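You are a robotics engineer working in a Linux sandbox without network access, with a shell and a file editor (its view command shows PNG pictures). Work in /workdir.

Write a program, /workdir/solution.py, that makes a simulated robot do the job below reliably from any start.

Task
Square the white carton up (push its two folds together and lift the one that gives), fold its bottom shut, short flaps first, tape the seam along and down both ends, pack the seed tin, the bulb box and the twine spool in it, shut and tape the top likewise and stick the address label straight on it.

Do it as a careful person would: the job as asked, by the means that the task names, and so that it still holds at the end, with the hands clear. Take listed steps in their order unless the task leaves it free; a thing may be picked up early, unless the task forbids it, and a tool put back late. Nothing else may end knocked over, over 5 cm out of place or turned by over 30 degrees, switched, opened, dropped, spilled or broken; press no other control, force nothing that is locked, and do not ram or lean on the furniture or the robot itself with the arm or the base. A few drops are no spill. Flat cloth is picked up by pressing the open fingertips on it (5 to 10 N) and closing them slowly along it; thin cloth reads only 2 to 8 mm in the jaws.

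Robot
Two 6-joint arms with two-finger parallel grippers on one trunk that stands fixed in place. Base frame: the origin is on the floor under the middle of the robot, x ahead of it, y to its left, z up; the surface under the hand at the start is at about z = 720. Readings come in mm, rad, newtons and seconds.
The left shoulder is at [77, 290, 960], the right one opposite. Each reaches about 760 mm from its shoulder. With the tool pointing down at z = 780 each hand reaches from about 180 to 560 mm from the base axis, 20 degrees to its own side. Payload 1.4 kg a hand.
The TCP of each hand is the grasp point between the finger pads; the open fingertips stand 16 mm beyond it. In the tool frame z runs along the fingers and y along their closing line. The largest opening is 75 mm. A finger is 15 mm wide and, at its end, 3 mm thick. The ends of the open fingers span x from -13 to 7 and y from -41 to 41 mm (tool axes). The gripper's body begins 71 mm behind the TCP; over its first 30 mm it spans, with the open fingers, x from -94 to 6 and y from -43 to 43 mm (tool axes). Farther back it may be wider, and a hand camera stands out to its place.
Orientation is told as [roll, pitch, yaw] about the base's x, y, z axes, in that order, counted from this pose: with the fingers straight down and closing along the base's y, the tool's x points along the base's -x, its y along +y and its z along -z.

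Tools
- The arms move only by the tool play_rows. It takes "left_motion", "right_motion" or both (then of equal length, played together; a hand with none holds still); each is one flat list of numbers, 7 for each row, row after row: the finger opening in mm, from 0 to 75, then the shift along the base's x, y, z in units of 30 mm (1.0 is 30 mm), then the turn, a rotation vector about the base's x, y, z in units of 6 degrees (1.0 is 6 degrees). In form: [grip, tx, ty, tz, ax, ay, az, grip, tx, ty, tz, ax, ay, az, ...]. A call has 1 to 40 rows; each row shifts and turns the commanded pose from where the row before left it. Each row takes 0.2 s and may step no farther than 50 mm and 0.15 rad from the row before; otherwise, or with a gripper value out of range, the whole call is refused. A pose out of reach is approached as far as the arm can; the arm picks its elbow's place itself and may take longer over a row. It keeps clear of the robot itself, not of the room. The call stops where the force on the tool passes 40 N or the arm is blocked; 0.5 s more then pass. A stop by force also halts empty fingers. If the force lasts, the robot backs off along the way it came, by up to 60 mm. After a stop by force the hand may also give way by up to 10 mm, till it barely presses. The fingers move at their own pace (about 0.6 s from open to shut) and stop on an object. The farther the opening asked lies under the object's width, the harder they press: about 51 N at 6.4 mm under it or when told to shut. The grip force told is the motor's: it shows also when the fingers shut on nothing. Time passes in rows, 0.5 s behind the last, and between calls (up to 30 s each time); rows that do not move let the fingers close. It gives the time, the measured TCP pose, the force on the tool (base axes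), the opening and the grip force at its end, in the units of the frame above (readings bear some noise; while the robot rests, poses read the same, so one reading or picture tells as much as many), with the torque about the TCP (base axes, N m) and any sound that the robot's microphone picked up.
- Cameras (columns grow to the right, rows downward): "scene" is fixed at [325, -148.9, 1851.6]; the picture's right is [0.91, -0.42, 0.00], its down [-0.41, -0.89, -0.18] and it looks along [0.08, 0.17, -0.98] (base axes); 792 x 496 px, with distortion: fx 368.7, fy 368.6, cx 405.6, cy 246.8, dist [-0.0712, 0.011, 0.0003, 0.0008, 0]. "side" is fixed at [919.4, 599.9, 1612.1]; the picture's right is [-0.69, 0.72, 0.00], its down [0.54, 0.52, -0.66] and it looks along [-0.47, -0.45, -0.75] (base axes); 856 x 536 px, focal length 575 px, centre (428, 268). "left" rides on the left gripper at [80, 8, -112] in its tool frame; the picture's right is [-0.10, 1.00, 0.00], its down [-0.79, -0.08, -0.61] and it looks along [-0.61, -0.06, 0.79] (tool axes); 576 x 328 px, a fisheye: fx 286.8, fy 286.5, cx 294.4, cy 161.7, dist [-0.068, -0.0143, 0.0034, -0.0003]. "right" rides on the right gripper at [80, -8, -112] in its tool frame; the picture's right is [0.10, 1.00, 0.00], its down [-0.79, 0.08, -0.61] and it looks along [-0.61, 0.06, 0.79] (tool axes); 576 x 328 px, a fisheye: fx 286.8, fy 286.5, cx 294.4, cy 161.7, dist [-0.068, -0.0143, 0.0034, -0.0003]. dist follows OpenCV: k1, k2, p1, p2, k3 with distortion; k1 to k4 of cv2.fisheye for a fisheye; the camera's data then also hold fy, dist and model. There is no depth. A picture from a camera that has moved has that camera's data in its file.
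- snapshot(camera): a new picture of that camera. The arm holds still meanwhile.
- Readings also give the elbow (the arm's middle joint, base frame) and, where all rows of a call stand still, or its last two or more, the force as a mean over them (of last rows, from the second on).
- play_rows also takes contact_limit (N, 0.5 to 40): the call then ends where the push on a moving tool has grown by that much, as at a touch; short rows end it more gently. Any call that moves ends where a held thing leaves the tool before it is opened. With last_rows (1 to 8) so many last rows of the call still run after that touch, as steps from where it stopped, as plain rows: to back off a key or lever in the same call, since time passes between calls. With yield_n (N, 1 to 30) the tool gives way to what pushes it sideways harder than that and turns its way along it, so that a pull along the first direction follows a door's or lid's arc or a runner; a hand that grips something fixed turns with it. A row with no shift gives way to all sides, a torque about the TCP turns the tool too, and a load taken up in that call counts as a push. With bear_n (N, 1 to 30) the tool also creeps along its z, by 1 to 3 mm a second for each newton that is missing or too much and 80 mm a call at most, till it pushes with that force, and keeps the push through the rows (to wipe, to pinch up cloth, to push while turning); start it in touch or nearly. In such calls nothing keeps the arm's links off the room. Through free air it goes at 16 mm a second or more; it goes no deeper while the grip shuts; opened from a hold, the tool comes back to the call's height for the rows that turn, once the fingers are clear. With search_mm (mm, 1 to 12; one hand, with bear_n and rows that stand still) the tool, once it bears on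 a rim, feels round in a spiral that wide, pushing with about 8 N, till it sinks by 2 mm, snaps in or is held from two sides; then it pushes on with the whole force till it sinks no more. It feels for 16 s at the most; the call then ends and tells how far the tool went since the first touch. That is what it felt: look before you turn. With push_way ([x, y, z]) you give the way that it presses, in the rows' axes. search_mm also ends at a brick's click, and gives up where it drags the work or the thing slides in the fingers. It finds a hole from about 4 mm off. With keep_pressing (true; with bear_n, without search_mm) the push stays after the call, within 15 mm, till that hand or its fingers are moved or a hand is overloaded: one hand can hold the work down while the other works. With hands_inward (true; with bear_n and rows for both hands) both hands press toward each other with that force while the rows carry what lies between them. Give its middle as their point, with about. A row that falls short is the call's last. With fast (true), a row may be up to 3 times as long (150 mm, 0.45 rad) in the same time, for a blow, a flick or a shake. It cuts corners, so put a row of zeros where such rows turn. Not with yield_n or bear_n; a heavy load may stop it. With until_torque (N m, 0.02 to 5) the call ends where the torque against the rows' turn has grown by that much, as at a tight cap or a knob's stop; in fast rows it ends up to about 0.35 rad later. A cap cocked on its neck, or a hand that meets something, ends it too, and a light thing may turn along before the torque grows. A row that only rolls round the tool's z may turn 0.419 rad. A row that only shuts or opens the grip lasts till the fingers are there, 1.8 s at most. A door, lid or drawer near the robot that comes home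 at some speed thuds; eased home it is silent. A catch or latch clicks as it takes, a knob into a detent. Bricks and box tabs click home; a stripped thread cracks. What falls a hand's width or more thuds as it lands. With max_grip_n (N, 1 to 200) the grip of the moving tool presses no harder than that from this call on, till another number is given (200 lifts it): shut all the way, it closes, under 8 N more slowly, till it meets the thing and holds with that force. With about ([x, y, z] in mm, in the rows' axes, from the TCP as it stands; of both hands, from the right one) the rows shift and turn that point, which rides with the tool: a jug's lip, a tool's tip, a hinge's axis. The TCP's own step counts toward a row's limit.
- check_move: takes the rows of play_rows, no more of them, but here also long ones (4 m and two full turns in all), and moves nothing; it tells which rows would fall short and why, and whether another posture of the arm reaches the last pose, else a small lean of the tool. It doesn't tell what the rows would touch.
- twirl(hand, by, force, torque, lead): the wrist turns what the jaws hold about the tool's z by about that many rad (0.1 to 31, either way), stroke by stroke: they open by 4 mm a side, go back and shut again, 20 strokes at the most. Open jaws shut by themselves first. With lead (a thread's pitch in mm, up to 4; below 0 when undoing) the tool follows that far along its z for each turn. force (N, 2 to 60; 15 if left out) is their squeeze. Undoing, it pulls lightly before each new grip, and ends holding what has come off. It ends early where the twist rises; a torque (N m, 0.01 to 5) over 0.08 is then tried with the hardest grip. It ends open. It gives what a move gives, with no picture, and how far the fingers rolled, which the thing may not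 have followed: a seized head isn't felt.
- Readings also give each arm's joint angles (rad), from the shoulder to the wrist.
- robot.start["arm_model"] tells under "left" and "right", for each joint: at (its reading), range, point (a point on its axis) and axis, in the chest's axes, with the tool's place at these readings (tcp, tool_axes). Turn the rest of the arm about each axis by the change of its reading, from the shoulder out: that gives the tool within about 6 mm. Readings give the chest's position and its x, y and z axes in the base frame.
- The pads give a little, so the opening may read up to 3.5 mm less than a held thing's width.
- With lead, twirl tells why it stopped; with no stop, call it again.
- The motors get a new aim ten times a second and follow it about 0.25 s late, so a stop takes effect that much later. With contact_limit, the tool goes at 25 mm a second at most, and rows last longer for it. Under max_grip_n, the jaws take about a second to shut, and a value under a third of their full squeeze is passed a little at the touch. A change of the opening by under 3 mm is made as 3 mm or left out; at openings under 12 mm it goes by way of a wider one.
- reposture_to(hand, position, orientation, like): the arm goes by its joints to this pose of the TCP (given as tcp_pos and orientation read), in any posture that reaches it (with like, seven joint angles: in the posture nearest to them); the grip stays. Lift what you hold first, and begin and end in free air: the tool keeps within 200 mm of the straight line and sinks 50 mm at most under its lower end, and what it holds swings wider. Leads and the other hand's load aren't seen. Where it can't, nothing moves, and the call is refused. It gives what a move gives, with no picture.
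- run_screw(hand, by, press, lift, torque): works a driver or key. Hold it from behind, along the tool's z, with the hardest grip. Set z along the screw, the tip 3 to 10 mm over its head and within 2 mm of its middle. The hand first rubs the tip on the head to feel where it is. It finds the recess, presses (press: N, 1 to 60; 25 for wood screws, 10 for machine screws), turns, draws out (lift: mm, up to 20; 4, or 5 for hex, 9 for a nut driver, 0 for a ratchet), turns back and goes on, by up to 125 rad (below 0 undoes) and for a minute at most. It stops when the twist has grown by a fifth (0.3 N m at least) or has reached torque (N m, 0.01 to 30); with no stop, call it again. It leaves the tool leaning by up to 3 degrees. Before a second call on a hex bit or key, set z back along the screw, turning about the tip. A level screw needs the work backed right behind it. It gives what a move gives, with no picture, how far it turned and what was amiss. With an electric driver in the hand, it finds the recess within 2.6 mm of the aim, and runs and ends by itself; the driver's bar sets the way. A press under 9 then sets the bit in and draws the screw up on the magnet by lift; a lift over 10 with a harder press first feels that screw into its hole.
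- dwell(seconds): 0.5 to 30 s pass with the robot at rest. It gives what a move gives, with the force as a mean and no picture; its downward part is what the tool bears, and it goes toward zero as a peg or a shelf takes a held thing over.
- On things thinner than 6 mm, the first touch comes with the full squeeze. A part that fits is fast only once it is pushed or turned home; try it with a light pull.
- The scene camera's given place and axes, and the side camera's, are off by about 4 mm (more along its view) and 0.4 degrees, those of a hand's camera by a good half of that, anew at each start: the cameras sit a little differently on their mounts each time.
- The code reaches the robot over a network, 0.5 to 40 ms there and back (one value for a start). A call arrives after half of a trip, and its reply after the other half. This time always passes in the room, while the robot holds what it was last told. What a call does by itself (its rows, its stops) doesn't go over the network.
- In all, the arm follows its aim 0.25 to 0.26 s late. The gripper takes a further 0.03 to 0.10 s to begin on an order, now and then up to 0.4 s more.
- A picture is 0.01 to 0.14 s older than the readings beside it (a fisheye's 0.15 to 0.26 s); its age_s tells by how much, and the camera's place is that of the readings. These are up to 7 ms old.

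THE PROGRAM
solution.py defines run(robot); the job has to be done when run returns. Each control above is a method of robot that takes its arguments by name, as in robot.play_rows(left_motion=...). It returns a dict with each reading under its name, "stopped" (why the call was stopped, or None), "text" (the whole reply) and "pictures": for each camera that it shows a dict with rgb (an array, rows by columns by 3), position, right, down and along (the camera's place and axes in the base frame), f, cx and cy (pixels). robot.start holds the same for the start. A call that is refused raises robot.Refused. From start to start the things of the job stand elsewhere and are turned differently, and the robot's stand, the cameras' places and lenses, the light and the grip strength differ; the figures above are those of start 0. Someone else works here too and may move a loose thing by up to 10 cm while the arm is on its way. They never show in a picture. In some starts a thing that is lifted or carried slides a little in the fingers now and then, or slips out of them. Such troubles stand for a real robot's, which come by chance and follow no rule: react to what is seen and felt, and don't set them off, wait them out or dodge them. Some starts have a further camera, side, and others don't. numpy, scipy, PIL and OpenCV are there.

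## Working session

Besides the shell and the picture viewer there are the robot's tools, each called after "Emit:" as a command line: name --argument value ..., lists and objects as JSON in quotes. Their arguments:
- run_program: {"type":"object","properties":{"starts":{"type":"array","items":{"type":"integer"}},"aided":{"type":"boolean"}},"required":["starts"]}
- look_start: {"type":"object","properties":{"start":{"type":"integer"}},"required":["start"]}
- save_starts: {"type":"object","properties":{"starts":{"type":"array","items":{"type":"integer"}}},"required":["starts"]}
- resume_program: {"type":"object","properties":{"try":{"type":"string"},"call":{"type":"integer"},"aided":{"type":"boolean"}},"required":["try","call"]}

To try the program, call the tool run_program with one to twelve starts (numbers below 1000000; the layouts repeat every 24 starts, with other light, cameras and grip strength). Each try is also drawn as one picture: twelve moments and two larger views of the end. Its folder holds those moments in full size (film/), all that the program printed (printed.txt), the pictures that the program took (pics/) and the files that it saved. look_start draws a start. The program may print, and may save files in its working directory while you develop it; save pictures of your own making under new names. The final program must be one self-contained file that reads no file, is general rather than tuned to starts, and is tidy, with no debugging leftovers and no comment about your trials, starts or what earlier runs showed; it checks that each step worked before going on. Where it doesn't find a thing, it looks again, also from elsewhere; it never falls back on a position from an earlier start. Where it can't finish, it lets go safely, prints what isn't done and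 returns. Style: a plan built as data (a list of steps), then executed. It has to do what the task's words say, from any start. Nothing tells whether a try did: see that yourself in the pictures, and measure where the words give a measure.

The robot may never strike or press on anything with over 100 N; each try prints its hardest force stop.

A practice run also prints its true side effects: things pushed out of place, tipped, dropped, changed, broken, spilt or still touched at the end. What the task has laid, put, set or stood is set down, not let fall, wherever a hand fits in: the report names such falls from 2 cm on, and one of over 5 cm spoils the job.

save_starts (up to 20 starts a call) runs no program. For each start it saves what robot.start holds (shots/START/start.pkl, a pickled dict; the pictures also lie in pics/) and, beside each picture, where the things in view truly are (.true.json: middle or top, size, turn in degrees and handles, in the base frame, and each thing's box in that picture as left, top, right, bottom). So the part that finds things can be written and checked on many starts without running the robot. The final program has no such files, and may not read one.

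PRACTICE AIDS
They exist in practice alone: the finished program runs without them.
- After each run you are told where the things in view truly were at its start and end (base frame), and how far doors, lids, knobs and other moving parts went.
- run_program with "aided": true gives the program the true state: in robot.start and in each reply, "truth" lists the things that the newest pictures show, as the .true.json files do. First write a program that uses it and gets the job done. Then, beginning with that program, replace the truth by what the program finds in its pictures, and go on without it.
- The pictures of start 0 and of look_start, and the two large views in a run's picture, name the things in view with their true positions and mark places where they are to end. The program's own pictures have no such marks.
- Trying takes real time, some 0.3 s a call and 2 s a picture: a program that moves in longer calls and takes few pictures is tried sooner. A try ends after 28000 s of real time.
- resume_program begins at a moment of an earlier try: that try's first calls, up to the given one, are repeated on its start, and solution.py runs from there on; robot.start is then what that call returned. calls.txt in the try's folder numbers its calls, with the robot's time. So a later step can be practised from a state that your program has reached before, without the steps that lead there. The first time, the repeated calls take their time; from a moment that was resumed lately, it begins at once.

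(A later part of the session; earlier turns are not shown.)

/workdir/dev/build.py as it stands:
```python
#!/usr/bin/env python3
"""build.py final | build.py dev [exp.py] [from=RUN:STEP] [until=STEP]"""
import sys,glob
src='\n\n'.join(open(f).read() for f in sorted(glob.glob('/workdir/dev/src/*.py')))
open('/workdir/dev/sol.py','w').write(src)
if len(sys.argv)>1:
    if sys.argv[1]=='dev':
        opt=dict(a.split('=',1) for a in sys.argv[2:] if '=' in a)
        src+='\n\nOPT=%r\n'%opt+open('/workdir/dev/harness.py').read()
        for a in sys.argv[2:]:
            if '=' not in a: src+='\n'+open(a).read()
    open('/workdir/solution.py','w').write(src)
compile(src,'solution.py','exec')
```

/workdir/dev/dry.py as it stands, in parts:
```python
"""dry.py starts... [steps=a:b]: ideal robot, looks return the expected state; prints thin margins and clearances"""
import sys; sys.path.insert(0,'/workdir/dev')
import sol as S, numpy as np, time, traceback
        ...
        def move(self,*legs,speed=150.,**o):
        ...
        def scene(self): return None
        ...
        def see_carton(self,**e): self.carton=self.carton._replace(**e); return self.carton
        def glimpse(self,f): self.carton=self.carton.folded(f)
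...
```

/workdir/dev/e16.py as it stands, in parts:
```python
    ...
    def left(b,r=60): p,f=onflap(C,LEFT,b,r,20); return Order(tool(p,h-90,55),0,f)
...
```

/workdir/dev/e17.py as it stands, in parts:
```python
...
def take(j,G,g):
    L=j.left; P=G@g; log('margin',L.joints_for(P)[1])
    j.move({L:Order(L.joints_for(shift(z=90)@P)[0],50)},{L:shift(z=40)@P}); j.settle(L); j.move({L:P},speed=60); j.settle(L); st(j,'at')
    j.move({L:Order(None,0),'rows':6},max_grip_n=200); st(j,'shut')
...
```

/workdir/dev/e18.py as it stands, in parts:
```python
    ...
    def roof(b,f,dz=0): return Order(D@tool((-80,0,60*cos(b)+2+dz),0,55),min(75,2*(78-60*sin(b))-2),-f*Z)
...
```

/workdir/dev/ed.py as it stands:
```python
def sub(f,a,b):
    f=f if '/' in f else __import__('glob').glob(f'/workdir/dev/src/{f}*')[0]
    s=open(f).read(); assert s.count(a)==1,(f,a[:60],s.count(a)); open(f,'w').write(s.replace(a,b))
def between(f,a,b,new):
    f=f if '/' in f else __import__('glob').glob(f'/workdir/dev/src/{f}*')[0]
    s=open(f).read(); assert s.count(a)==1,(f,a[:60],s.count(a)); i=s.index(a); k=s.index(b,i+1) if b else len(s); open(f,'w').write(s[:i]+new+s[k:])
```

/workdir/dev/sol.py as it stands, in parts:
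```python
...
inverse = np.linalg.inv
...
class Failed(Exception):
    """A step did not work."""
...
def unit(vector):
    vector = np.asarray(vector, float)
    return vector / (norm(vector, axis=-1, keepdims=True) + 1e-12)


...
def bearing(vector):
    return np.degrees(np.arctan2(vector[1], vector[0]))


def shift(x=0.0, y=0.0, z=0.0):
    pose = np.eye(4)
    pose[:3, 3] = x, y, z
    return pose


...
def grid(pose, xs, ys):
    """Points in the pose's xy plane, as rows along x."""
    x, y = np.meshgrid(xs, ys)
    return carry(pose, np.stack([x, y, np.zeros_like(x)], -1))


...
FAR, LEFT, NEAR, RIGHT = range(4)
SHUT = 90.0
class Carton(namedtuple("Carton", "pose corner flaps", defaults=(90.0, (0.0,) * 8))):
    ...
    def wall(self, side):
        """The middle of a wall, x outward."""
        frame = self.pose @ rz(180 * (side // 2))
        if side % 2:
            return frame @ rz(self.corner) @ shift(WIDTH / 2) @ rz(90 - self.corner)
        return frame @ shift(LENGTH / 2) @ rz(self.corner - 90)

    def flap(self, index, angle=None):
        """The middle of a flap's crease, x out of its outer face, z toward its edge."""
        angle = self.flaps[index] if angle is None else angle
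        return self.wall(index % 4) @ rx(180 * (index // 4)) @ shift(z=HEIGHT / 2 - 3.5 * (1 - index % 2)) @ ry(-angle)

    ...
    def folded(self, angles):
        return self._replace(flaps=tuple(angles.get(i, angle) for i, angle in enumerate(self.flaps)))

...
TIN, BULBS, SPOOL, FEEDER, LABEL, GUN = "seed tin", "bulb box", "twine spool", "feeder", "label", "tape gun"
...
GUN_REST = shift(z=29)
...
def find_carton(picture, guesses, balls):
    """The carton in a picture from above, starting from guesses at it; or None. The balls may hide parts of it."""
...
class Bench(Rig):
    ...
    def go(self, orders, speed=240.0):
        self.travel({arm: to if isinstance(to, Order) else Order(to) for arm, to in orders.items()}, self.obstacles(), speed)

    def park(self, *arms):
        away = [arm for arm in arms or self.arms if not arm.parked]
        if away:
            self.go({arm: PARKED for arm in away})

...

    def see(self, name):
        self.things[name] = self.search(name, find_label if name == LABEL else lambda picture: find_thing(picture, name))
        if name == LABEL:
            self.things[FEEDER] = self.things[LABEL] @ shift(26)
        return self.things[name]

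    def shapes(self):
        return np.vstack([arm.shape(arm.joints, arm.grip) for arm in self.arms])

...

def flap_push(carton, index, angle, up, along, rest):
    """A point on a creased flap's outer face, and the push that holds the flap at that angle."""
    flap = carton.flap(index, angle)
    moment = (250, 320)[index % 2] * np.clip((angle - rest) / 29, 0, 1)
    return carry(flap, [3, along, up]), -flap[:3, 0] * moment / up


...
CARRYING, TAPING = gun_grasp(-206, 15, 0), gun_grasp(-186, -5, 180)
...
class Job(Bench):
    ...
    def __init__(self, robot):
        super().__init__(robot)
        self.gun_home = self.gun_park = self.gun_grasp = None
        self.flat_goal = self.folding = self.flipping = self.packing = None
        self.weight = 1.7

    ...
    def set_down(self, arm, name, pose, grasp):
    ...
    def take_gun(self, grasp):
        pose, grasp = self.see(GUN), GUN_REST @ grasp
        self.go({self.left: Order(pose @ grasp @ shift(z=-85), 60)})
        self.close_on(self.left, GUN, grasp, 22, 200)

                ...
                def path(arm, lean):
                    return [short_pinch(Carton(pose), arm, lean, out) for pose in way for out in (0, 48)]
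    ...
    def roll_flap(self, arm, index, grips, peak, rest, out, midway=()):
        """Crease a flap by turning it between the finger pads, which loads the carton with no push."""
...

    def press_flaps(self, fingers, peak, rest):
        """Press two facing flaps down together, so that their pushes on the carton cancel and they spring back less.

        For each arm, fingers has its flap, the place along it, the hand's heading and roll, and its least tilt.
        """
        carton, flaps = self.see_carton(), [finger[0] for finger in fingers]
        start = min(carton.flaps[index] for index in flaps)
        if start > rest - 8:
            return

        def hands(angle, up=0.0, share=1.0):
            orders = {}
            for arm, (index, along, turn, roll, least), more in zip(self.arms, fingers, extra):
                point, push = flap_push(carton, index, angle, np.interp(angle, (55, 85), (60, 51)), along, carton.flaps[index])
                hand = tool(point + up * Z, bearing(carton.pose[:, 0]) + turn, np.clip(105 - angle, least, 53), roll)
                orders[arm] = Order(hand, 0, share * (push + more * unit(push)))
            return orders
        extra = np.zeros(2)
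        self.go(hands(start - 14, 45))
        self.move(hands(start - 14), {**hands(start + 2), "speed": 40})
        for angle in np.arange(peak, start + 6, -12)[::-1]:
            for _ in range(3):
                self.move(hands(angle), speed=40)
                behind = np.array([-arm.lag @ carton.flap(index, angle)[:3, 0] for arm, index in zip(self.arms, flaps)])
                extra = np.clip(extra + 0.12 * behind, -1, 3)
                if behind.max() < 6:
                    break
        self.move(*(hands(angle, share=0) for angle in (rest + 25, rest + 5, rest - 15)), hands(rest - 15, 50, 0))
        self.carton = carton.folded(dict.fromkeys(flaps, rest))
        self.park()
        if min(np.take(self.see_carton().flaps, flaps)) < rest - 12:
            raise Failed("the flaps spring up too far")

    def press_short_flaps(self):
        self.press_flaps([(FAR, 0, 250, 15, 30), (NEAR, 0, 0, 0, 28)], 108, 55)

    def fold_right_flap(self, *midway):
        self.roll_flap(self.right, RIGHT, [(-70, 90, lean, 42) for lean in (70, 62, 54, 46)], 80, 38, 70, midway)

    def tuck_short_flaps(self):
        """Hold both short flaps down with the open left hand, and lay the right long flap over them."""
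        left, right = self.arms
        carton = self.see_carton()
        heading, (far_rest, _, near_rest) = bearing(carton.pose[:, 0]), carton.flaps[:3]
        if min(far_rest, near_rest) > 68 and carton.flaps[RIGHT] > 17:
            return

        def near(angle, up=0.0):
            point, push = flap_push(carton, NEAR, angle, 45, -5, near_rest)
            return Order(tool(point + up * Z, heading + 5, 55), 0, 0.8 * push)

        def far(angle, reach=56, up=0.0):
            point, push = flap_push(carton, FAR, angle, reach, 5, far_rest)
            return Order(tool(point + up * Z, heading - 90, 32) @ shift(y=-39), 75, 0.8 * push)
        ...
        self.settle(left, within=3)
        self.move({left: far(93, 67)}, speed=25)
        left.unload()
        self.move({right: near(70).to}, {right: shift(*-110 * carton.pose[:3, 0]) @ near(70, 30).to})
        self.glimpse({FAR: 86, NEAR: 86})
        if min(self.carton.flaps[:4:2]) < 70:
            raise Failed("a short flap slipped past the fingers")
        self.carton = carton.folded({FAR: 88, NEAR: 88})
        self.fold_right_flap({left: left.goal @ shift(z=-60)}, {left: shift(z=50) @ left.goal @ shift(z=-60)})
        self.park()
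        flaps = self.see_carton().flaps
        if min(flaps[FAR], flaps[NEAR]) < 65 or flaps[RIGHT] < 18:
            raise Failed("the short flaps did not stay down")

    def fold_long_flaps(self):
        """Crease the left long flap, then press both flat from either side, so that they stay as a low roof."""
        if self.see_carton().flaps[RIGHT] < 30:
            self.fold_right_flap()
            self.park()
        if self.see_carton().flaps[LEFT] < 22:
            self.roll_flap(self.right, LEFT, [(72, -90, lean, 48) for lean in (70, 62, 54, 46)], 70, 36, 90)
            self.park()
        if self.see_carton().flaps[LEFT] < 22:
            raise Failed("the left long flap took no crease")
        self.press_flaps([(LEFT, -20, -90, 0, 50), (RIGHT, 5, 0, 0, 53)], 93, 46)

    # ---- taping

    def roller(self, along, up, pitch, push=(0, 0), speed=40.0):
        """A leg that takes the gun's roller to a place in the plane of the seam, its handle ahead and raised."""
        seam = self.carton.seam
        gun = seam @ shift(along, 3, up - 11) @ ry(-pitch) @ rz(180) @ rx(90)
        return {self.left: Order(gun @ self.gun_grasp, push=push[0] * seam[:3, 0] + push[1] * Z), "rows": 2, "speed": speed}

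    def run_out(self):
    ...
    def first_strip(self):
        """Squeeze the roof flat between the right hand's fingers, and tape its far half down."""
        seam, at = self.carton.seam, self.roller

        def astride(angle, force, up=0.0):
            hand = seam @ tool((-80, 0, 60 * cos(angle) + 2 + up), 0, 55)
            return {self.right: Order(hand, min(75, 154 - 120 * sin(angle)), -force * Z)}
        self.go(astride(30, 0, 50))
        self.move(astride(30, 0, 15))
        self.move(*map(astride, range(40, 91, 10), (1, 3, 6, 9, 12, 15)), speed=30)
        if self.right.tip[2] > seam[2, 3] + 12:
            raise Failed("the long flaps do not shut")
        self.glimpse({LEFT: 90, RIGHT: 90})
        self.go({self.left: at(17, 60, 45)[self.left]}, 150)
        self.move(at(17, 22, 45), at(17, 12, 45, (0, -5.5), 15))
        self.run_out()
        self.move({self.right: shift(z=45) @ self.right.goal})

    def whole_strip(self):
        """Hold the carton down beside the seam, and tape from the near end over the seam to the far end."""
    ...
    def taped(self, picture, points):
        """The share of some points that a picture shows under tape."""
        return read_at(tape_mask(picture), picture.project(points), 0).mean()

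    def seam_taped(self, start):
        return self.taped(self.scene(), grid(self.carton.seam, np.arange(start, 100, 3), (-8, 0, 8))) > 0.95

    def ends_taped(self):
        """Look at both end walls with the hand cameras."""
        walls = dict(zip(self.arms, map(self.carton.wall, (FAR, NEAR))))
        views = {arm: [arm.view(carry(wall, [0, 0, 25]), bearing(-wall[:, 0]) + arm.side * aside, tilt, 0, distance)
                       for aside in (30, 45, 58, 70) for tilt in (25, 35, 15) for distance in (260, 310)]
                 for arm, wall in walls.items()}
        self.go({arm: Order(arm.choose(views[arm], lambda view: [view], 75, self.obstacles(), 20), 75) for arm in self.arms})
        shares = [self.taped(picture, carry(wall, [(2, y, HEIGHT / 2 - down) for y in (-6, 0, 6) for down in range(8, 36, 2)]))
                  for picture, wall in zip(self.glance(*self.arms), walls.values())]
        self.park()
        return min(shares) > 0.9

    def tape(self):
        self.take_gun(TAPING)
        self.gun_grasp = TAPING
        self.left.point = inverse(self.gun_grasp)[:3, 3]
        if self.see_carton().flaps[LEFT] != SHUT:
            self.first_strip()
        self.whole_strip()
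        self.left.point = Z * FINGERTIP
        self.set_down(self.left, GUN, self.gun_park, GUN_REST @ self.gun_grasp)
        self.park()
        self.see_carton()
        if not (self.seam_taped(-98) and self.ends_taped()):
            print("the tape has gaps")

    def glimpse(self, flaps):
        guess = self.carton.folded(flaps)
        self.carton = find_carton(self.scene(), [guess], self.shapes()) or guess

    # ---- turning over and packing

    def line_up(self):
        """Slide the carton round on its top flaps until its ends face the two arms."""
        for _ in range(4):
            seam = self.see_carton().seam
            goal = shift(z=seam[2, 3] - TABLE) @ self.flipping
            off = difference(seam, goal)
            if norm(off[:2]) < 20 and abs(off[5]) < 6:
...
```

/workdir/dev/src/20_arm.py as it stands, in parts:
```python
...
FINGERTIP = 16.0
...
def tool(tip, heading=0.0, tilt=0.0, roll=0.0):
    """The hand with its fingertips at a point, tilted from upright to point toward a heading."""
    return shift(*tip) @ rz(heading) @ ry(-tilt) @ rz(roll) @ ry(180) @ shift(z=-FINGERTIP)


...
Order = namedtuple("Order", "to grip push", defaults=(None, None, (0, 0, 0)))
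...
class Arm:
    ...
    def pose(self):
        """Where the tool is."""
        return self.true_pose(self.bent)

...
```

```bash
cd /workdir
cat > /tmp/e.py <<'E'
import sys; sys.path.insert(0,'/workdir/dev')
from ed import *
between('55','    def press_flaps(self, fingers, peak, rest):','    def tuck_short_flaps(self):','''    def press_flaps(self, fingers, peak, rest):
        """Press creased flaps far down, so that they spring back less; the hands' pushes on the carton cancel.

        For each arm, fingers has its flap, the place along it, the hand's heading and roll, and its least tilt.
        Without a flap of its own, the left hand braces the left wall.
        """
        carton, flaps = self.see_carton(), {arm: finger[0] for arm, finger in fingers.items()}
        start, extra = min(carton.flaps[index] for index in flaps.values()), dict.fromkeys(fingers, 0.0)
        if start > rest - 8:
            return

        def hands(angle, up=0.0, share=1.0):
            orders = {}
            for arm, (index, along, turn, roll, least) in fingers.items():
                point, push = flap_push(carton, index, angle, np.interp(angle, (55, 85), (60, 51)), along)
                hand = tool(point + up * Z, bearing(carton.pose[:, 0]) + turn, np.clip(105 - angle, least, 53), roll)
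                orders[arm] = Order(hand, 0, share * (push + extra[arm] * unit(push)))
            brace = carton.wall(LEFT) @ tool((3 + up / 1.5, -5, 38 + up), 180, 60)
            return {self.left: Order(brace, 0, orders[self.right].push * [-1, -1, 0]), **orders}
        self.go(hands(start - 14, 45))
        self.move(hands(start - 14), {**hands(start + 2), "speed": 40})
        for angle in np.arange(peak, start + 6, -12)[::-1]:
            for _ in range(3):
                self.move(hands(angle), speed=40)
                behind = {arm: -arm.lag @ carton.flap(index, angle)[:3, 0] for arm, index in flaps.items()}
                extra = {arm: np.clip(extra[arm] + 0.12 * behind[arm], -1, 3) for arm in flaps}
                if max(behind.values()) < 6:
                    break
        self.move(*(hands(angle, share=0) for angle in (rest + 25, rest + 5, rest - 15)), hands(rest - 15, 50, 0))
        self.carton = carton.folded(dict.fromkeys(flaps.values(), rest))
        self.park()
        if min(np.take(self.see_carton().flaps, list(flaps.values()))) < rest - 12:
            raise Failed("the flaps spring up too far")

    def press_short_flaps(self):
        self.press_flaps({self.left: (FAR, 0, 250, 15, 30), self.right: (NEAR, 0, 0, 0, 28)}, 108, 55)

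''')
sub('55','''def flap_push(carton, index, angle, up, along, rest):''','''def flap_push(carton, index, angle, up, along):''')
sub('55','''np.clip((angle - rest) / 29, 0, 1)''','''np.clip((angle - carton.flaps[index]) / 29, 0, 1)''')
sub('55','45, -5, near_rest)','45, -5)')
sub('55','reach, 5, far_rest)','reach, 5)')
sub('55','''        self.fold_right_flap({left: left.goal @ shift(z=-60)}, {left: shift(z=50) @ left.goal @ shift(z=-60)})
''','''        self.roll_flap(right, RIGHT, [(-76, 90, lean, 42) for lean in (70, 64, 58)], 66, 31, 70,
                       [{left: shift(z=up) @ left.goal @ shift(z=-60)} for up in (0, 50)])
''')
between('55','''        """Crease the left long flap, then''','    # ---- taping','''        """Press the right long flap down, crease the left one, and press both flat, so that they stay as a low roof."""
        finger = {self.right: (RIGHT, 5, 0, 0, 53)}
        if self.carton.flaps[LEFT] < 22:
            self.press_flaps(finger, 93, 46)
            self.roll_flap(self.right, LEFT, [(72, -90, lean, 48) for lean in (70, 62, 54, 46)], 70, 36, 90)
            self.park()
            if self.see_carton().flaps[LEFT] < 22:
                raise Failed("the left long flap took no crease")
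        self.press_flaps({self.left: (LEFT, -20, -90, 0, 50), **finger}, 93, 46)

''')
sub('55','self.glimpse({LEFT: 90, RIGHT: 90})','self.glimpse(dict.fromkeys(range(4), SHUT))')
between('55','    def seam_taped(self, start):','    def ends_taped','''    def seam_taped(self, start):
        picture = self.glimpse({})
        return self.taped(picture, grid(self.carton.seam, np.arange(start, 100, 3), (-8, 0, 8))) > 0.95

''')
between('55','    def tape(self):','    # ---- turning over','''    def tape(self):
        if self.carton.flaps[LEFT] == SHUT and not self.seam_taped(45):
            self.carton = self.carton.folded({LEFT: 46, RIGHT: 46})
        self.take_gun(TAPING)
        self.left.point = inverse(TAPING)[:3, 3]
        if self.see_carton().flaps[LEFT] != SHUT:
            self.first_strip()
        self.whole_strip()
        self.left.point = Z * FINGERTIP
        self.set_down(self.left, GUN, self.gun_park, GUN_REST @ TAPING)
        self.park()
        if not (self.seam_taped(-98) and self.ends_taped()):
            print("the tape has gaps")

''')
sub('55','gun @ self.gun_grasp, push','gun @ TAPING, push')
sub('55','self.gun_home = self.gun_park = self.gun_grasp = None','self.gun_home = self.gun_park = None')
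sub('50','''    def see(self, name):''','''    def glimpse(self, flaps):
        """Look at the carton, whose flaps should be at these angles now, past the arms; give the picture."""
        guess, picture = self.carton.folded(flaps), self.scene()
        self.carton = find_carton(picture, [guess], self.shapes()) or guess
        return picture

    def see(self, name):''')
E
python3 /tmp/e.py && python3 dev/build.py && cat dev/dry_extra.py dev/drysum.py; OMP_NUM_THREADS=1 python3 dev/dry.py 0 10 steps=9:14 | dev/sq
```

```text
J.taped=lambda s,*a:1
J.glance=lambda s,*a:[None]*len(a)
import re
for l in sorted(open('/workdir/v/dry.txt'),key=lambda l:int(l.split()[1])):
    h,t=l.split('|'); it=[x.strip() for x in t.split(';') if x.strip()]; d={}
    for x in it:
        if re.match(r'(7.square_up:\d+ apart \d|8.grip.* r:m7 -2|(12|22).press_flaps.* apart \d|18.lower.* l:m7|24.stick.* r:label|.* gap \d\d|.*m\d 0.0[23])',x): continue
        x=re.sub(r':\d+ ',' ',x); k,v=x.rsplit(' ',1)
        try: d[k]=min(d.get(k,99),float(v))
        except ValueError: d[k]=v
    print(h.split()[1],h[h.index(' y')+2:],'|','; '.join(f'{k} {v}'.replace('.0,',',').removesuffix('.0') for k,v in d.items()))
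start 10 426s cpu 8s goal y [80, 122, 125, -6] |
start 0 399s cpu 8s goal y [30, 20, 0, -20] |
```

```bash
cd /workdir && python3 dev/build.py dev retry=3 film=lower_into,stick_label cams=side watch=seed_tin,bulb_box,twine_spool,address_label
```

```text
(no output)
```

Emit:
run_program --starts '[0,3,9,10,13,22]' --aided true

```text
start 0: the program ran to its end; ended at 814 s after 362 calls; force stops 0; side effects: none; picture: runs/083_start0/film.png
truly, at the start (base frame, mm): white carton middle [476.0, 57.0, 722.0], turned -87.0 degrees; seed tin middle [485.0, -249.0, 734.0], turned 23.0 degrees; white carton inside top [432.0, 54.0, 798.0], turned -87.0 degrees; bulb box middle [499.0, -374.0, 740.0], turned 75.0 degrees; twine spool middle [468.0, 494.0, 740.0], turned 86.0 degrees; address label middle [682.0, -255.0, 795.0], turned -96.0 degrees; white carton back bottom flap middle [395.0, -98.0, 731.0], turned to 0.0 degrees (shut 90.0, open 0.0); white carton back wall middle [484.0, -93.0, 731.0], turned to 178.0 degrees (shut 90.0, open 0.0); white carton left bottom flap middle [390.0, 82.0, 728.0], turned to 0.0 degrees (shut 90.0, open 0.0); white carton front bottom flap middle [388.0, 52.0, 722.0], turned to 0.0 degrees (shut 90.0, open 0.0); white carton back top flap middle [572.0, -89.0, 731.0], turned to 0.0 degrees (shut 90.0, open 0.0); white carton left wall middle [475.0, 87.0, 728.0], turned to 2.0 degrees (shut 90.0, open 0.0); white carton left top flap middle [560.0, 91.0, 728.0], turned to 0.0 degrees (shut 90.0, open 0.0); white carton front top flap middle [565.0, 61.0, 722.0], turned to 0.0 degrees (shut 90.0, open 0.0); label feeder middle [708.0, -258.0, 757.0], turned -96.0 degrees; red tape gun middle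 [597.0, 334.0, 749.0], turned 7.0 degrees
truly, at the end (base frame, mm): white carton middle [409.0, -79.0, 846.0], turned -115.0 degrees; seed tin middle [395.0, -333.0, 734.0], turned -91.0 degrees; white carton inside top [479.0, -112.0, 891.0], turned -115.0 degrees; bulb box middle [499.0, -374.0, 740.0], turned 75.0 degrees; twine spool middle [468.0, 494.0, 740.0], turned 86.0 degrees; address label middle [682.0, -255.0, 795.0], turned -96.0 degrees; white carton right wall middle [433.0, -209.0, 846.0], turned to 89.7 degrees (shut 90.0, open 0.0); red tape gun middle [543.0, 544.0, 749.0], turned -40.0 degrees; white carton right bottom flap middle [449.0, -174.0, 893.0], turned to 90.0 degrees (shut 90.0, open 0.0)
truly, parts that move: white carton back bottom flap turns from 90 (shut) to 0 (open) degrees: 0 at the start, -4.6 to 90.3 on the way, 90.3 at the end; white carton back wall turns from 90 (shut) to 0 (open) degrees: 178 at the start, 45 to 178 on the way, 90.3 at the end; white carton left bottom flap turns from 90 (shut) to 0 (open) degrees: 0 at the start, -0.5 to 111.7 on the way, 90 at the end; white carton front bottom flap turns from 90 (shut) to 0 (open) degrees: 0 at the start, -3.6 to 90.3 on the way, 90.3 at the end; white carton back top flap turns from 90 (shut) to 0 (open) degrees: 0 at the start, -0.3 to 3.5 on the way, 1.3 at the end; white carton left wall turns from 90 (shut) to 0 (open) degrees: 2 at the start, 2 to 135 on the way, 89.7 at the end; white carton left top flap turns from 90 (shut) to 0 (open) degrees: 0 at the start, 0 to 0 on the way, 0 at the end; white carton front top flap turns from 90 (shut) to 0 (open) degrees: 0 at the start, -2 to 10.9 on the way, 1.2 at the end
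Trying to tuck the short bottom flaps in: stopped in row 13 (right hand): the arm was blocked; the commanded pose is now the measured one.
Trying to tape the bottom: the right hand cannot reach [ 519. -194.  917.].
Trying to tape the bottom: the right hand cannot reach [ 519. -194.  917.].
Trying to tape the bottom: the right hand cannot reach [ 519. -194.  917.].
EXC 13 the right hand cannot reach [ 519. -194.  917.]

start 3: the program ran to its end; ended at 1432 s after 625 calls; force stops 0; side effects: none; picture: runs/083_start3/film.png
truly, at the start (base frame, mm): seed tin middle [460.0, -340.0, 734.0], turned 32.0 degrees; white carton inside top [474.0, 19.0, 798.0], turned -97.0 degrees; bulb box middle [483.0, -466.0, 740.0], turned -84.0 degrees; twine spool middle [425.0, 387.0, 740.0], turned -47.0 degrees; address label middle [655.0, -378.0, 795.0], turned -118.0 degrees; white carton right bottom flap middle [411.0, -155.0, 724.0], turned to -0.0 degrees (shut 90.0, open 0.0); white carton back bottom flap middle [411.0, -124.0, 731.0], turned to 0.0 degrees (shut 90.0, open 0.0); white carton right wall middle [495.0, -166.0, 724.0], turned to 2.0 degrees (shut 90.0, open 0.0); white carton back wall middle [499.0, -136.0, 731.0], turned to 178.0 degrees (shut 90.0, open 0.0); white carton right top flap middle [579.0, -177.0, 724.0], turned to -0.0 degrees (shut 90.0, open 0.0); white carton back top flap middle [587.0, -147.0, 731.0], turned to 0.0 degrees (shut 90.0, open 0.0); white carton front bottom flap middle [430.0, 24.0, 722.0], turned to 0.0 degrees (shut 90.0, open 0.0); white carton left bottom flap middle [438.0, 54.0, 728.0], turned to 0.0 degrees (shut 90.0, open 0.0); label feeder middle [678.0, -391.0, 757.0], turned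 -118.0 degrees; white carton left wall middle [522.0, 43.0, 728.0], turned to 2.0 degrees (shut 90.0, open 0.0); white carton front top flap middle [607.0, 1.0, 722.0], turned to 0.0 degrees (shut 90.0, open 0.0)
truly, at the end (base frame, mm): white carton middle [549.0, -27.0, 772.0], turned -133.0 degrees; twine spool middle [466.0, -27.0, 757.0], turned -100.0 degrees; address label middle [516.0, 7.0, 825.0], turned -46.0 degrees
truly, parts that move: white carton right bottom flap turns from 90 (shut) to 0 (open) degrees: -0 at the start, -1.5 to 112.9 on the way, 89.7 at the end; white carton back bottom flap turns from 90 (shut) to 0 (open) degrees: 0 at the start, -2.6 to 90.3 on the way, 90 at the end; white carton right wall turns from 90 (shut) to 0 (open) degrees: 2 at the start, 2 to 135 on the way, 89.6 at the end; white carton back wall turns from 90 (shut) to 0 (open) degrees: 178 at the start, 45 to 178 on the way, 90.4 at the end; white carton right top flap turns from 90 (shut) to 0 (open) degrees: -0 at the start, -0.3 to 107.8 on the way, 89.9 at the end; white carton back top flap turns from 90 (shut) to 0 (open) degrees: 0 at the start, -11.6 to 90.3 on the way, 90.2 at the end; white carton front bottom flap turns from 90 (shut) to 0 (open) degrees: 0 at the start, -2.3 to 90.3 on the way, 90 at the end; white carton left bottom flap turns from 90 (shut) to 0 (open) degrees: 0 at the start, -0.7 to 111.3 on the way, 89.7 at the end
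Trying to tape the bottom: the tape gun is not to be seen.
the tape has gaps
the tape has gaps

start 9: the program ran to its end; ended at 1071 s after 460 calls; force stops 0; side effects: none; picture: runs/083_start9/film.png
truly, at the start (base frame, mm): white carton middle [463.0, 48.0, 722.0], turned -80.0 degrees; seed tin middle [467.0, -377.0, 734.0], turned -94.0 degrees; white carton inside top [419.0, 40.0, 798.0], turned -80.0 degrees; bulb box middle [556.0, -482.0, 740.0], turned -179.0 degrees; twine spool middle [499.0, 547.0, 740.0], turned 79.0 degrees; address label middle [635.0, -251.0, 795.0], turned -99.0 degrees; red tape gun middle [598.0, 292.0, 749.0], turned 7.0 degrees
truly, at the end (base frame, mm): white carton middle [543.0, -37.0, 772.0], turned -137.0 degrees; seed tin middle [540.0, 18.0, 741.0], turned 43.0 degrees; white carton inside top [490.0, 18.0, 728.0], turned -137.0 degrees; bulb box middle [491.0, 51.0, 747.0], turned 45.0 degrees; twine spool middle [498.0, 548.0, 740.0], turned 75.0 degrees; address label middle [635.0, -251.0, 795.0], turned -99.0 degrees; red tape gun middle [416.0, 475.0, 749.0], turned -74.0 degrees
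truly, parts that move: white carton left wall turns from 90 (shut) to 0 (open) degrees: 2 at the start, 2 to 135 on the way, 89.6 at the end; white carton left top flap turns from 90 (shut) to 0 (open) degrees: 0 at the start, 0 to 1.2 on the way, 1.2 at the end; white carton front top flap turns from 90 (shut) to 0 (open) degrees: 0 at the start, -1.4 to 9.3 on the way, -1.4 at the end; white carton left bottom flap turns from 90 (shut) to 0 (open) degrees: 0 at the start, -1.4 to 111.2 on the way, 89.8 at the end; white carton front bottom flap turns from 90 (shut) to 0 (open) degrees: 0 at the start, -3.1 to 90.3 on the way, 90.2 at the end; white carton back wall turns from 90 (shut) to 0 (open) degrees: 178 at the start, 45 to 178 on the way, 90.4 at the end; white carton back top flap turns from 90 (shut) to 0 (open) degrees: 0 at the start, -1.6 to 2 on the way, -0 at the end; white carton back bottom flap turns from 90 (shut) to 0 (open) degrees: 0 at the start, -3.6 to 90.3 on the way, 90.1 at the end
Trying to make room beside the bulb box: the bulb box is not in the fingers.
the tape has gaps
Trying to pack the twine spool: the left hand has no reach or no room.
Trying to pack the twine spool: the left hand has no reach or no room.
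Trying to pack the twine spool: the left hand has no reach or no room.
EXC 18 the left hand has no reach or no room

start 10: the program ran to its end; ended at 819 s after 368 calls; force stops 0; side effects: none; picture: runs/083_start10/film.png
truly, at the start (base frame, mm): white carton middle [455.0, 11.0, 722.0], turned 9.0 degrees; seed tin middle [441.0, -344.0, 734.0], turned -172.0 degrees; white carton inside top [461.0, -33.0, 798.0], turned 9.0 degrees; bulb box middle [530.0, -476.0, 740.0], turned 168.0 degrees; twine spool middle [412.0, 457.0, 740.0], turned -125.0 degrees; address label middle [489.0, -203.0, 795.0], turned -99.0 degrees; white carton left top flap middle [412.0, 91.0, 728.0], turned to 0.0 degrees (shut 90.0, open 0.0); white carton front top flap middle [442.0, 99.0, 722.0], turned to 0.0 degrees (shut 90.0, open 0.0); white carton left wall middle [425.0, 7.0, 728.0], turned to 2.0 degrees (shut 90.0, open 0.0); label feeder middle [515.0, -207.0, 757.0], turned -99.0 degrees; white carton left bottom flap middle [438.0, -77.0, 728.0], turned to 0.0 degrees (shut 90.0, open 0.0); white carton front bottom flap middle [468.0, -77.0, 722.0], turned to 0.0 degrees (shut 90.0, open 0.0); white carton back top flap middle [590.0, 121.0, 731.0], turned to 0.0 degrees (shut 90.0, open 0.0); white carton back wall middle [603.0, 33.0, 731.0], turned to 178.0 degrees (shut 90.0, open 0.0); red tape gun middle [542.0, 273.0, 749.0], turned 18.0 degrees; white carton back bottom flap middle [616.0, -55.0, 731.0], turned to 0.0 degrees (shut 90.0, open 0.0)
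truly, at the end (base frame, mm): white carton middle [417.0, 136.0, 846.0], turned -116.0 degrees; seed tin middle [441.0, -344.0, 734.0], turned -172.0 degrees; white carton inside top [487.0, 103.0, 891.0], turned -116.0 degrees; bulb box middle [477.0, -476.0, 740.0], turned 91.0 degrees; twine spool middle [412.0, 457.0, 740.0], turned -125.0 degrees; address label middle [489.0, -203.0, 795.0], turned -99.0 degrees; red tape gun middle [552.0, 522.0, 749.0], turned -41.0 degrees
truly, parts that move: white carton left top flap turns from 90 (shut) to 0 (open) degrees: 0 at the start, 0 to 0.4 on the way, 0.3 at the end; white carton front top flap turns from 90 (shut) to 0 (open) degrees: 0 at the start, -0.9 to 13.9 on the way, 0.4 at the end; white carton left wall turns from 90 (shut) to 0 (open) degrees: 2 at the start, 2 to 135 on the way, 89.7 at the end; white carton left bottom flap turns from 90 (shut) to 0 (open) degrees: 0 at the start, -1.5 to 114.9 on the way, 90 at the end; white carton front bottom flap turns from 90 (shut) to 0 (open) degrees: 0 at the start, -3.7 to 90.3 on the way, 90.3 at the end; white carton back top flap turns from 90 (shut) to 0 (open) degrees: 0 at the start, -1.6 to 3.8 on the way, 1.3 at the end; white carton back wall turns from 90 (shut) to 0 (open) degrees: 178 at the start, 45 to 178 on the way, 90.3 at the end; white carton back bottom flap turns from 90 (shut) to 0 (open) degrees: 0 at the start, -4.3 to 90.3 on the way, 90.3 at the end
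Trying to tape the bottom: the right hand cannot reach [533.  15. 917.].
Trying to tape the bottom: the right hand cannot reach [533.  14. 917.].
Trying to tape the bottom: the right hand cannot reach [533.  14. 917.].
EXC 13 the right hand cannot reach [533.  14. 917.]

start 13: the program ran to its end; ended at 908 s after 405 calls; force stops 0; side effects: none; picture: runs/083_start13/film.png
truly, at the start (base frame, mm): white carton middle [403.0, 0.0, 722.0], turned -92.0 degrees; seed tin middle [359.0, -512.0, 734.0], turned -133.0 degrees; white carton inside top [358.0, 2.0, 798.0], turned -92.0 degrees; bulb box middle [345.0, -626.0, 740.0], turned 168.0 degrees; twine spool middle [380.0, 401.0, 740.0], turned 134.0 degrees; address label middle [553.0, -380.0, 795.0], turned -79.0 degrees; red tape gun middle [442.0, 209.0, 749.0], turned 9.0 degrees; white carton left wall middle [404.0, 31.0, 728.0], turned to 2.0 degrees (shut 90.0, open 0.0); white carton left bottom flap middle [319.0, 33.0, 728.0], turned to 0.0 degrees (shut 90.0, open 0.0)
truly, at the end (base frame, mm): white carton middle [525.0, 12.0, 772.0], turned -71.0 degrees; seed tin middle [473.0, 29.0, 741.0], turned 111.0 degrees; bulb box middle [424.0, -6.0, 759.0], turned 111.0 degrees; twine spool middle [380.0, 401.0, 740.0], turned 134.0 degrees; address label middle [553.0, -380.0, 795.0], turned -79.0 degrees; red tape gun middle [448.0, 500.0, 749.0], turned -29.0 degrees
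truly, parts that move: white carton left wall turns from 90 (shut) to 0 (open) degrees: 2 at the start, 2 to 135 on the way, 89.6 at the end; white carton left bottom flap turns from 90 (shut) to 0 (open) degrees: 0 at the start, -0.5 to 110.4 on the way, 89.8 at the end; white carton left top flap turns from 90 (shut) to 0 (open) degrees: 0 at the start, 0 to 1.2 on the way, 0.8 at the end; white carton front top flap turns from 90 (shut) to 0 (open) degrees: 0 at the start, 0 to 6.5 on the way, 0.4 at the end; white carton front bottom flap turns from 90 (shut) to 0 (open) degrees: 0 at the start, -2.9 to 90.3 on the way, 90.1 at the end; white carton back wall turns from 90 (shut) to 0 (open) degrees: 178 at the start, 45 to 178 on the way, 90.4 at the end; white carton back top flap turns from 90 (shut) to 0 (open) degrees: 0 at the start, -1.5 to 2.1 on the way, -1.5 at the end; white carton back bottom flap turns from 90 (shut) to 0 (open) degrees: 0 at the start, -3.9 to 90.3 on the way, 90.1 at the end
the tape has gaps
Trying to pack the bulb box: stopped in row 5 (right hand): the held thing left the tool; the commanded pose is now the measured one.
Trying to pack the bulb box: the bulb box is not to be seen.
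Trying to pack the bulb box: the bulb box is not to be seen.
EXC 17 the bulb box is not to be seen

start 22: the program ran to its end; ended at 1004 s after 452 calls; force stops 0; side effects: none; picture: runs/083_start22/film.png
truly, at the start (base frame, mm): white carton middle [510.0, 6.0, 722.0], turned -120.0 degrees; seed tin middle [417.0, -321.0, 734.0], turned -76.0 degrees; white carton inside top [472.0, 28.0, 798.0], turned -120.0 degrees; bulb box middle [399.0, -470.0, 740.0], turned -121.0 degrees; twine spool middle [445.0, 415.0, 740.0], turned 30.0 degrees; address label middle [599.0, -338.0, 795.0], turned -64.0 degrees; white carton right bottom flap middle [347.0, -108.0, 724.0], turned to -0.0 degrees (shut 90.0, open 0.0); white carton right wall middle [421.0, -150.0, 724.0], turned to 2.0 degrees (shut 90.0, open 0.0); white carton back bottom flap middle [359.0, -80.0, 731.0], turned to 0.0 degrees (shut 90.0, open 0.0); white carton back wall middle [436.0, -124.0, 731.0], turned to 178.0 degrees (shut 90.0, open 0.0); white carton right top flap middle [495.0, -192.0, 724.0], turned to -0.0 degrees (shut 90.0, open 0.0); white carton back top flap middle [513.0, -168.0, 731.0], turned to 0.0 degrees (shut 90.0, open 0.0); white carton front bottom flap middle [433.0, 50.0, 722.0], turned to 0.0 degrees (shut 90.0, open 0.0); label feeder middle [622.0, -327.0, 757.0], turned -64.0 degrees; red tape gun middle [593.0, 272.0, 749.0], turned -9.0 degrees; white carton left bottom flap middle [452.0, 75.0, 728.0], turned to 0.0 degrees (shut 90.0, open 0.0)
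truly, at the end (base frame, mm): white carton middle [534.0, -28.0, 772.0], turned -136.0 degrees; seed tin middle [540.0, 19.0, 741.0], turned 44.0 degrees; white carton inside top [481.0, 28.0, 728.0], turned -136.0 degrees; bulb box middle [500.0, 59.0, 747.0], turned 43.0 degrees; twine spool middle [443.0, 412.0, 740.0], turned 29.0 degrees; address label middle [599.0, -338.0, 795.0], turned -64.0 degrees
truly, parts that move: white carton right bottom flap turns from 90 (shut) to 0 (open) degrees: -0 at the start, -0 to 115 on the way, 89.8 at the end; white carton right wall turns from 90 (shut) to 0 (open) degrees: 2 at the start, 2 to 135 on the way, 89.7 at the end; white carton back bottom flap turns from 90 (shut) to 0 (open) degrees: 0 at the start, -3.9 to 90.3 on the way, 90.1 at the end; white carton back wall turns from 90 (shut) to 0 (open) degrees: 178 at the start, 45 to 178 on the way, 90.3 at the end; white carton right top flap turns from 90 (shut) to 0 (open) degrees: -0 at the start, -0.2 to 0.9 on the way, 0.2 at the end; white carton back top flap turns from 90 (shut) to 0 (open) degrees: 0 at the start, -0.2 to 4 on the way, -0.2 at the end; white carton front bottom flap turns from 90 (shut) to 0 (open) degrees: 0 at the start, -3.3 to 90.3 on the way, 90.1 at the end; white carton left bottom flap turns from 90 (shut) to 0 (open) degrees: 0 at the start, -0.8 to 111.9 on the way, 89.8 at the end
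the tape has gaps
Trying to pack the twine spool: the left hand has no reach or no room.
Trying to pack the twine spool: the left hand has no reach or no room.
Trying to pack the twine spool: the left hand has no reach or no room.
EXC 18 the left hand has no reach or no room
```

```bash
cd /workdir && dev/lg 083_start3 9 | cut -c1-140
```

```text
[133] == 9
[134] [472 12] 91.9 c 87 [1 1 1 1] [70] | [471 15 891] y-88.0
[142] [482 17] 44.2 c 88 [1 1 0 0] [64] | [484 17 891] y-135.0
[156] [486 18] 47.1 c 86 [21 1 21 -1] [71] | [490 21 891] y-133.0
[157] == 10
[170] [483 23] 48.2 c 86 [58 -1 59 -2] [77] | [486 25 891] y-132.0
[171] == 11
[183] [479 21] 49.1 c 89 [89 0 86 -2] [48] | bw=93 [483 24 891] y-131.0 lb=95 lw=87 rb=94 rw=87
[191] [484 22] 48.2 c 88 [85 -2 82 30] [60] | [484 24 891] y-132.0
[192] == 12
[204] [486 13] 45.9 c 88 [86 -2 78 49] [59] | [488 16 891] y-134.0
[212] [488 18] 46.8 c 88 [89 34 71 44] [59] | [488 18 891] y-133.0
[224] [495 12] 44.8 c 89 [89 46 71 51] [54] | [496 11 891] y-135.0
[225] == 13
[232] TROUBLE the tape gun is not to be seen ['tape:1713', 'take_gun:1313', 'see:1104', 'search:1080']
[242] see [501 466] -44 | red tape gun [504 469 749] y-44.0
[253] [495 12] 44.8 c 89 [83 46 71 51] [55] | [496 11 891] y-135.0 lb=87
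[257] [495 10] 45.8 c 89 [90 90 90 90] [28] | [497 10 891] y-134.0
[269] touch 0.3
[291] [483 12] 51.2 c 89 [90 90 90 90] [25] | [484 11 891] y-128.0
[291] taped 1.0
[295] taped 0.81
[295] taped 1.0
[297] == 14
[304] [465 5] 87.4 c 85 [90 90 90 90] [27] | [466 5 891] y-94.0
[305] == 15
[313] [478 4] 91.3 c 90 [0 1 0 0] [65] | [478 4 728] y-88.0
[314] == 16
[323] [446 -18] 108.0 c 90 [2 1 -1 0] [63] | [445 -19 728] y-72.0
[324] see [458 -346] 32 | seed tin [455 -347 734] y32.0
[352] == 17
[353] [445 -18] 108.0 c 90 [2 2 -1 -1] [67] | [446 -19 728] y-72.0
[354] see [481 -471] 94 | bulb box [476 -473 740] y-84.0
[377] TEXT ['the right forearm leant on something, up to 5 N']
[379] TEXT ['the right forearm leant on something, up to 5 N']
[381] TEXT ['the right forearm leant on something, up to 5 N']
[385] == 18
[386] [447 -18] 107.6 c 90 [2 1 -1 -1] [69] | [445 -19 728] y-72.0
[394] [484 18] 44.0 c 91 [0 0 1 -1] [62] | [484 18 728] y-136.0
[395] see [427 380] 57 | twine spool [430 381 740] y-47.0
[415] TEXT ['the left forearm leant on something, up to 4 N']
[417] TEXT ['the left forearm leant on something, up to 4 N']
[421] == 19
[422] [484 20] 44.0 c 91 [1 1 1 -2] [64] | [484 18 728] y-136.0
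[436] [488 21] 44.6 c 91 [21 1 22 -1] [68] | [489 21 728] y-135.0
[437] == 20
[450] [488 20] 44.6 c 91 [56 0 56 -1] [72] | 
[451] == 21
[465] [488 20] 44.2 c 93 [89 1 86 -1] [40] | lt=92 rt=93
[473] [491 20] 44.6 c 91 [88 -3 77 31] [58] | 
[474] == 22
[508] == 23
[509] see [510 466] -44 | red tape gun [512 470 749] y-44.0
[523] [495 21] 46.0 c 90 [83 45 76 51] [53] | bt=44 lt=87
[527] [495 20] 47.0 c 90 [90 90 90 90] [26] | 
[540] touch -0.4
[562] taped 0.76
[563] == 24
[565] see [652 -384] -28 | address label [650 -387 795] y-118.0
[607] == 25
[610] see [510 469] -44 | red tape gun [512 472 749] y-45.0
[624] see [601 220] 10 | 
[625] == end 26
```

View /workdir/runs/083_start3/film.png

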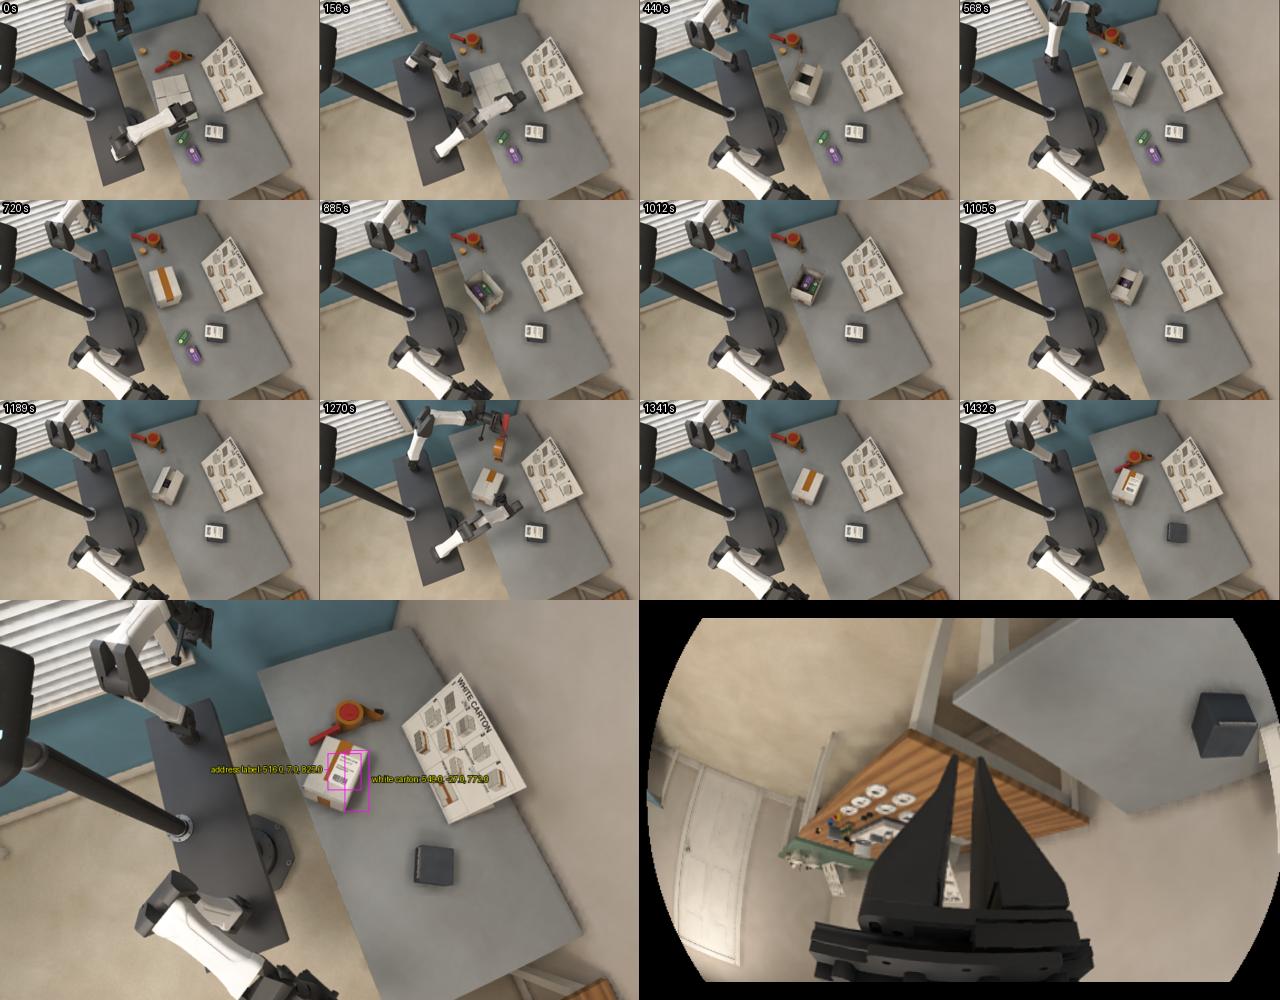

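```bash
cd /workdir
for s in 0 10; do dev/lg 083_start$s 11 | cut -c1-140; done; grep -h "taped" runs/083_start{9,13,22}/log.txt | tr '\n' ' '; for s in 9 13 22; do dev/lg 083_start$s 13 14 | grep -v "taped\|==\|see"; done
```

```text
[190] == 11
[191] [478 20] 51.4 c 88 [59 -4 66 1] [67] | [478 28 891] y-129.0
[205] [458 -13] 51.4 c 90 [86 -7 86 6] [44] | bw=92 [456 0 891] y-128.0 lb=92 lw=88 rb=64 rw=88
[209] STOP stopped in row 13 (right hand): the arm was blocked
[211] TROUBLE stopped in row 13 (right hand): the arm was blocked; the commanded pose is now the measure ['tuck_short_flaps:1617', 'roll_fla
[219] [448 -100] 62.8 c 87 [59 -1 88 -1] [62] | [452 -94 891] y-117.0 rb=65 rw=87
[232] [449 -100] 63.2 c 89 [86 -2 86 0] [37] | bw=93 [452 -95 891] y-118.0 lb=93 lw=87 rb=93 rw=87
[240] [453 -96] 62.4 c 88 [88 -2 82 30] [57] | [454 -92 891] y-118.0 rb=88 rw=88
[241] == 12
[254] [480 -108] 65.3 c 88 [87 -1 82 40] [64] | [481 -104 891] y-115.0 rb=88 rw=88
[262] [483 -105] 64.9 c 90 [82 33 80 30] [52] | [485 -104 891] y-115.0 rb=85
[273] [484 -106] 64.5 c 90 [80 46 76 49] [54] | [485 -104 891] y-115.0 rb=87
[274] == 13
[275] see [565 551] -43 | red tape gun [565 554 749] y-44.0
[286] [484 -106] 64.5 c 90 [80 46 76 49] [55] | [485 -104 891] y-115.0 rb=87
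[290] [483 -104] 64.1 c 90 [90 90 90 90] [30] | [484 -104 891] y-115.0
[301] TROUBLE the right hand cannot reach [519 -194 917] ['tape:1717', 'whole_strip:1678', 'touch:645', 'move:560', 'stages:586', '<genexpr>
[312] taped 1.0
[313] see [560 553] -41 | red tape gun [560 557 749] y-42.0
[327] [482 -105] 64.5 c 89 [90 90 90 90] [33] | [484 -104 891] y-115.0
[328] TROUBLE the right hand cannot reach [519 -194 917] ['tape:1717', 'whole_strip:1678', 'touch:645', 'move:560', 'stages:586', '<genexpr>
[339] taped 1.0
[340] see [554 549] -40 | red tape gun [554 552 749] y-41.0
[349] [482 -104] 64.5 c 89 [90 90 90 90] [33] | [484 -104 891] y-115.0
[350] TROUBLE the right hand cannot reach [519 -194 917] ['tape:1717', 'whole_strip:1678', 'touch:645', 'move:560', 'stages:586', '<genexpr>
[360] EXC Failed(Failed('the right hand cannot reach [519 -194 917]')) ['attempt:1869']
[205] == 11
[206] [480 120] 63.5 c 87 [60 -1 66 -2] [64] | [485 124 891] y-116.0
[220] [480 120] 63.5 c 87 [86 -1 86 -2] [32] | bw=93 [480 113 891] y-115.0 lb=95 lw=87 rb=86 rw=87
[228] [477 109] 63.1 c 88 [86 -2 81 29] [57] | [481 112 891] y-117.0
[229] == 12
[242] [481 104] 62.7 c 88 [80 -2 78 48] [55] | [486 109 891] y-117.0
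[250] [484 109] 65.6 c 89 [80 26 79 45] [55] | [487 111 891] y-114.0
[265] [497 103] 63.7 c 89 [81 49 80 51] [56] | [501 104 891] y-116.0
[266] == 13
[267] see [564 518] -44 | red tape gun [568 516 749] y-44.0
[281] [497 103] 63.7 c 89 [81 49 80 51] [58] | fb=46 [501 104 891] y-116.0 lb=87
[285] [498 105] 63.9 c 90 [90 90 90 90] [37] | [501 104 891] y-116.0
[296] TROUBLE the right hand cannot reach [533 15 917] ['tape:1717', 'whole_strip:1678', 'touch:645', 'move:560', 'stages:586', '<genexpr>:5
[308] taped 1.0
[309] see [567 521] -43 | red tape gun [570 519 749] y-43.0
[323] [498 104] 63.9 c 89 [90 90 90 90] [39] | [501 104 891] y-116.0
[325] TROUBLE the right hand cannot reach [533 14 917] ['tape:1717', 'whole_strip:1678', 'touch:645', 'move:560', 'stages:586', '<genexpr>:5
[335] TEXT ['right hand out of reach, approached as far as the arm can: row 3 (row 3: joint 4 at its end (1 is at the shoulder); short by 26
[339] taped 1.0
[340] see [569 523] -42 | red tape gun [572 521 749] y-42.0
[353] [498 104] 63.9 c 89 [90 90 90 90] [38] | [501 104 891] y-116.0
[355] TROUBLE the right hand cannot reach [533 14 917] ['tape:1717', 'whole_strip:1678', 'touch:645', 'move:560', 'stages:586', '<genexpr>:5
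[366] EXC Failed(Failed('the right hand cannot reach [533 14 917]')) ['attempt:1869']
[286 705s] taped 1.0 [290 713s] taped 0.0 [290 713s] taped 1.0 [270 664s] taped 1.0 [274 673s] taped 0.0 [274 673s] taped 1.0 [274 655s] taped 1.0 [278 662s] taped 0.0 [278 662s] taped 1.0 [248] [504 12] 45.0 c 89 [80 48 80 50] [56] | [506 12 891] y-135.0
[264] touch -2.3
[265] [504 11] 45.0 c 87 [90 90 90 90] [35] | [505 12 891] y-135.0
[286] [497 12] 48.3 c 90 [90 90 90 90] [30] | [499 13 891] y-132.0
[232] [505 14] 45.7 c 90 [81 45 73 52] [57] | [506 14 891] y-134.0
[248] touch -1.3
[270] [502 14] 48.1 c 89 [90 90 90 90] [30] | [501 14 891] y-132.0
[236] [504 13] 49.9 c 90 [81 47 73 51] [51] | [505 13 891] y-130.0 lb=87
[240] [505 13] 49.9 c 90 [90 90 90 90] [25] | [505 12 891] y-130.0
[252] touch 0.6
[274] [504 13] 49.0 c 94 [90 90 90 90] [25] | [504 12 891] y-130.0
```

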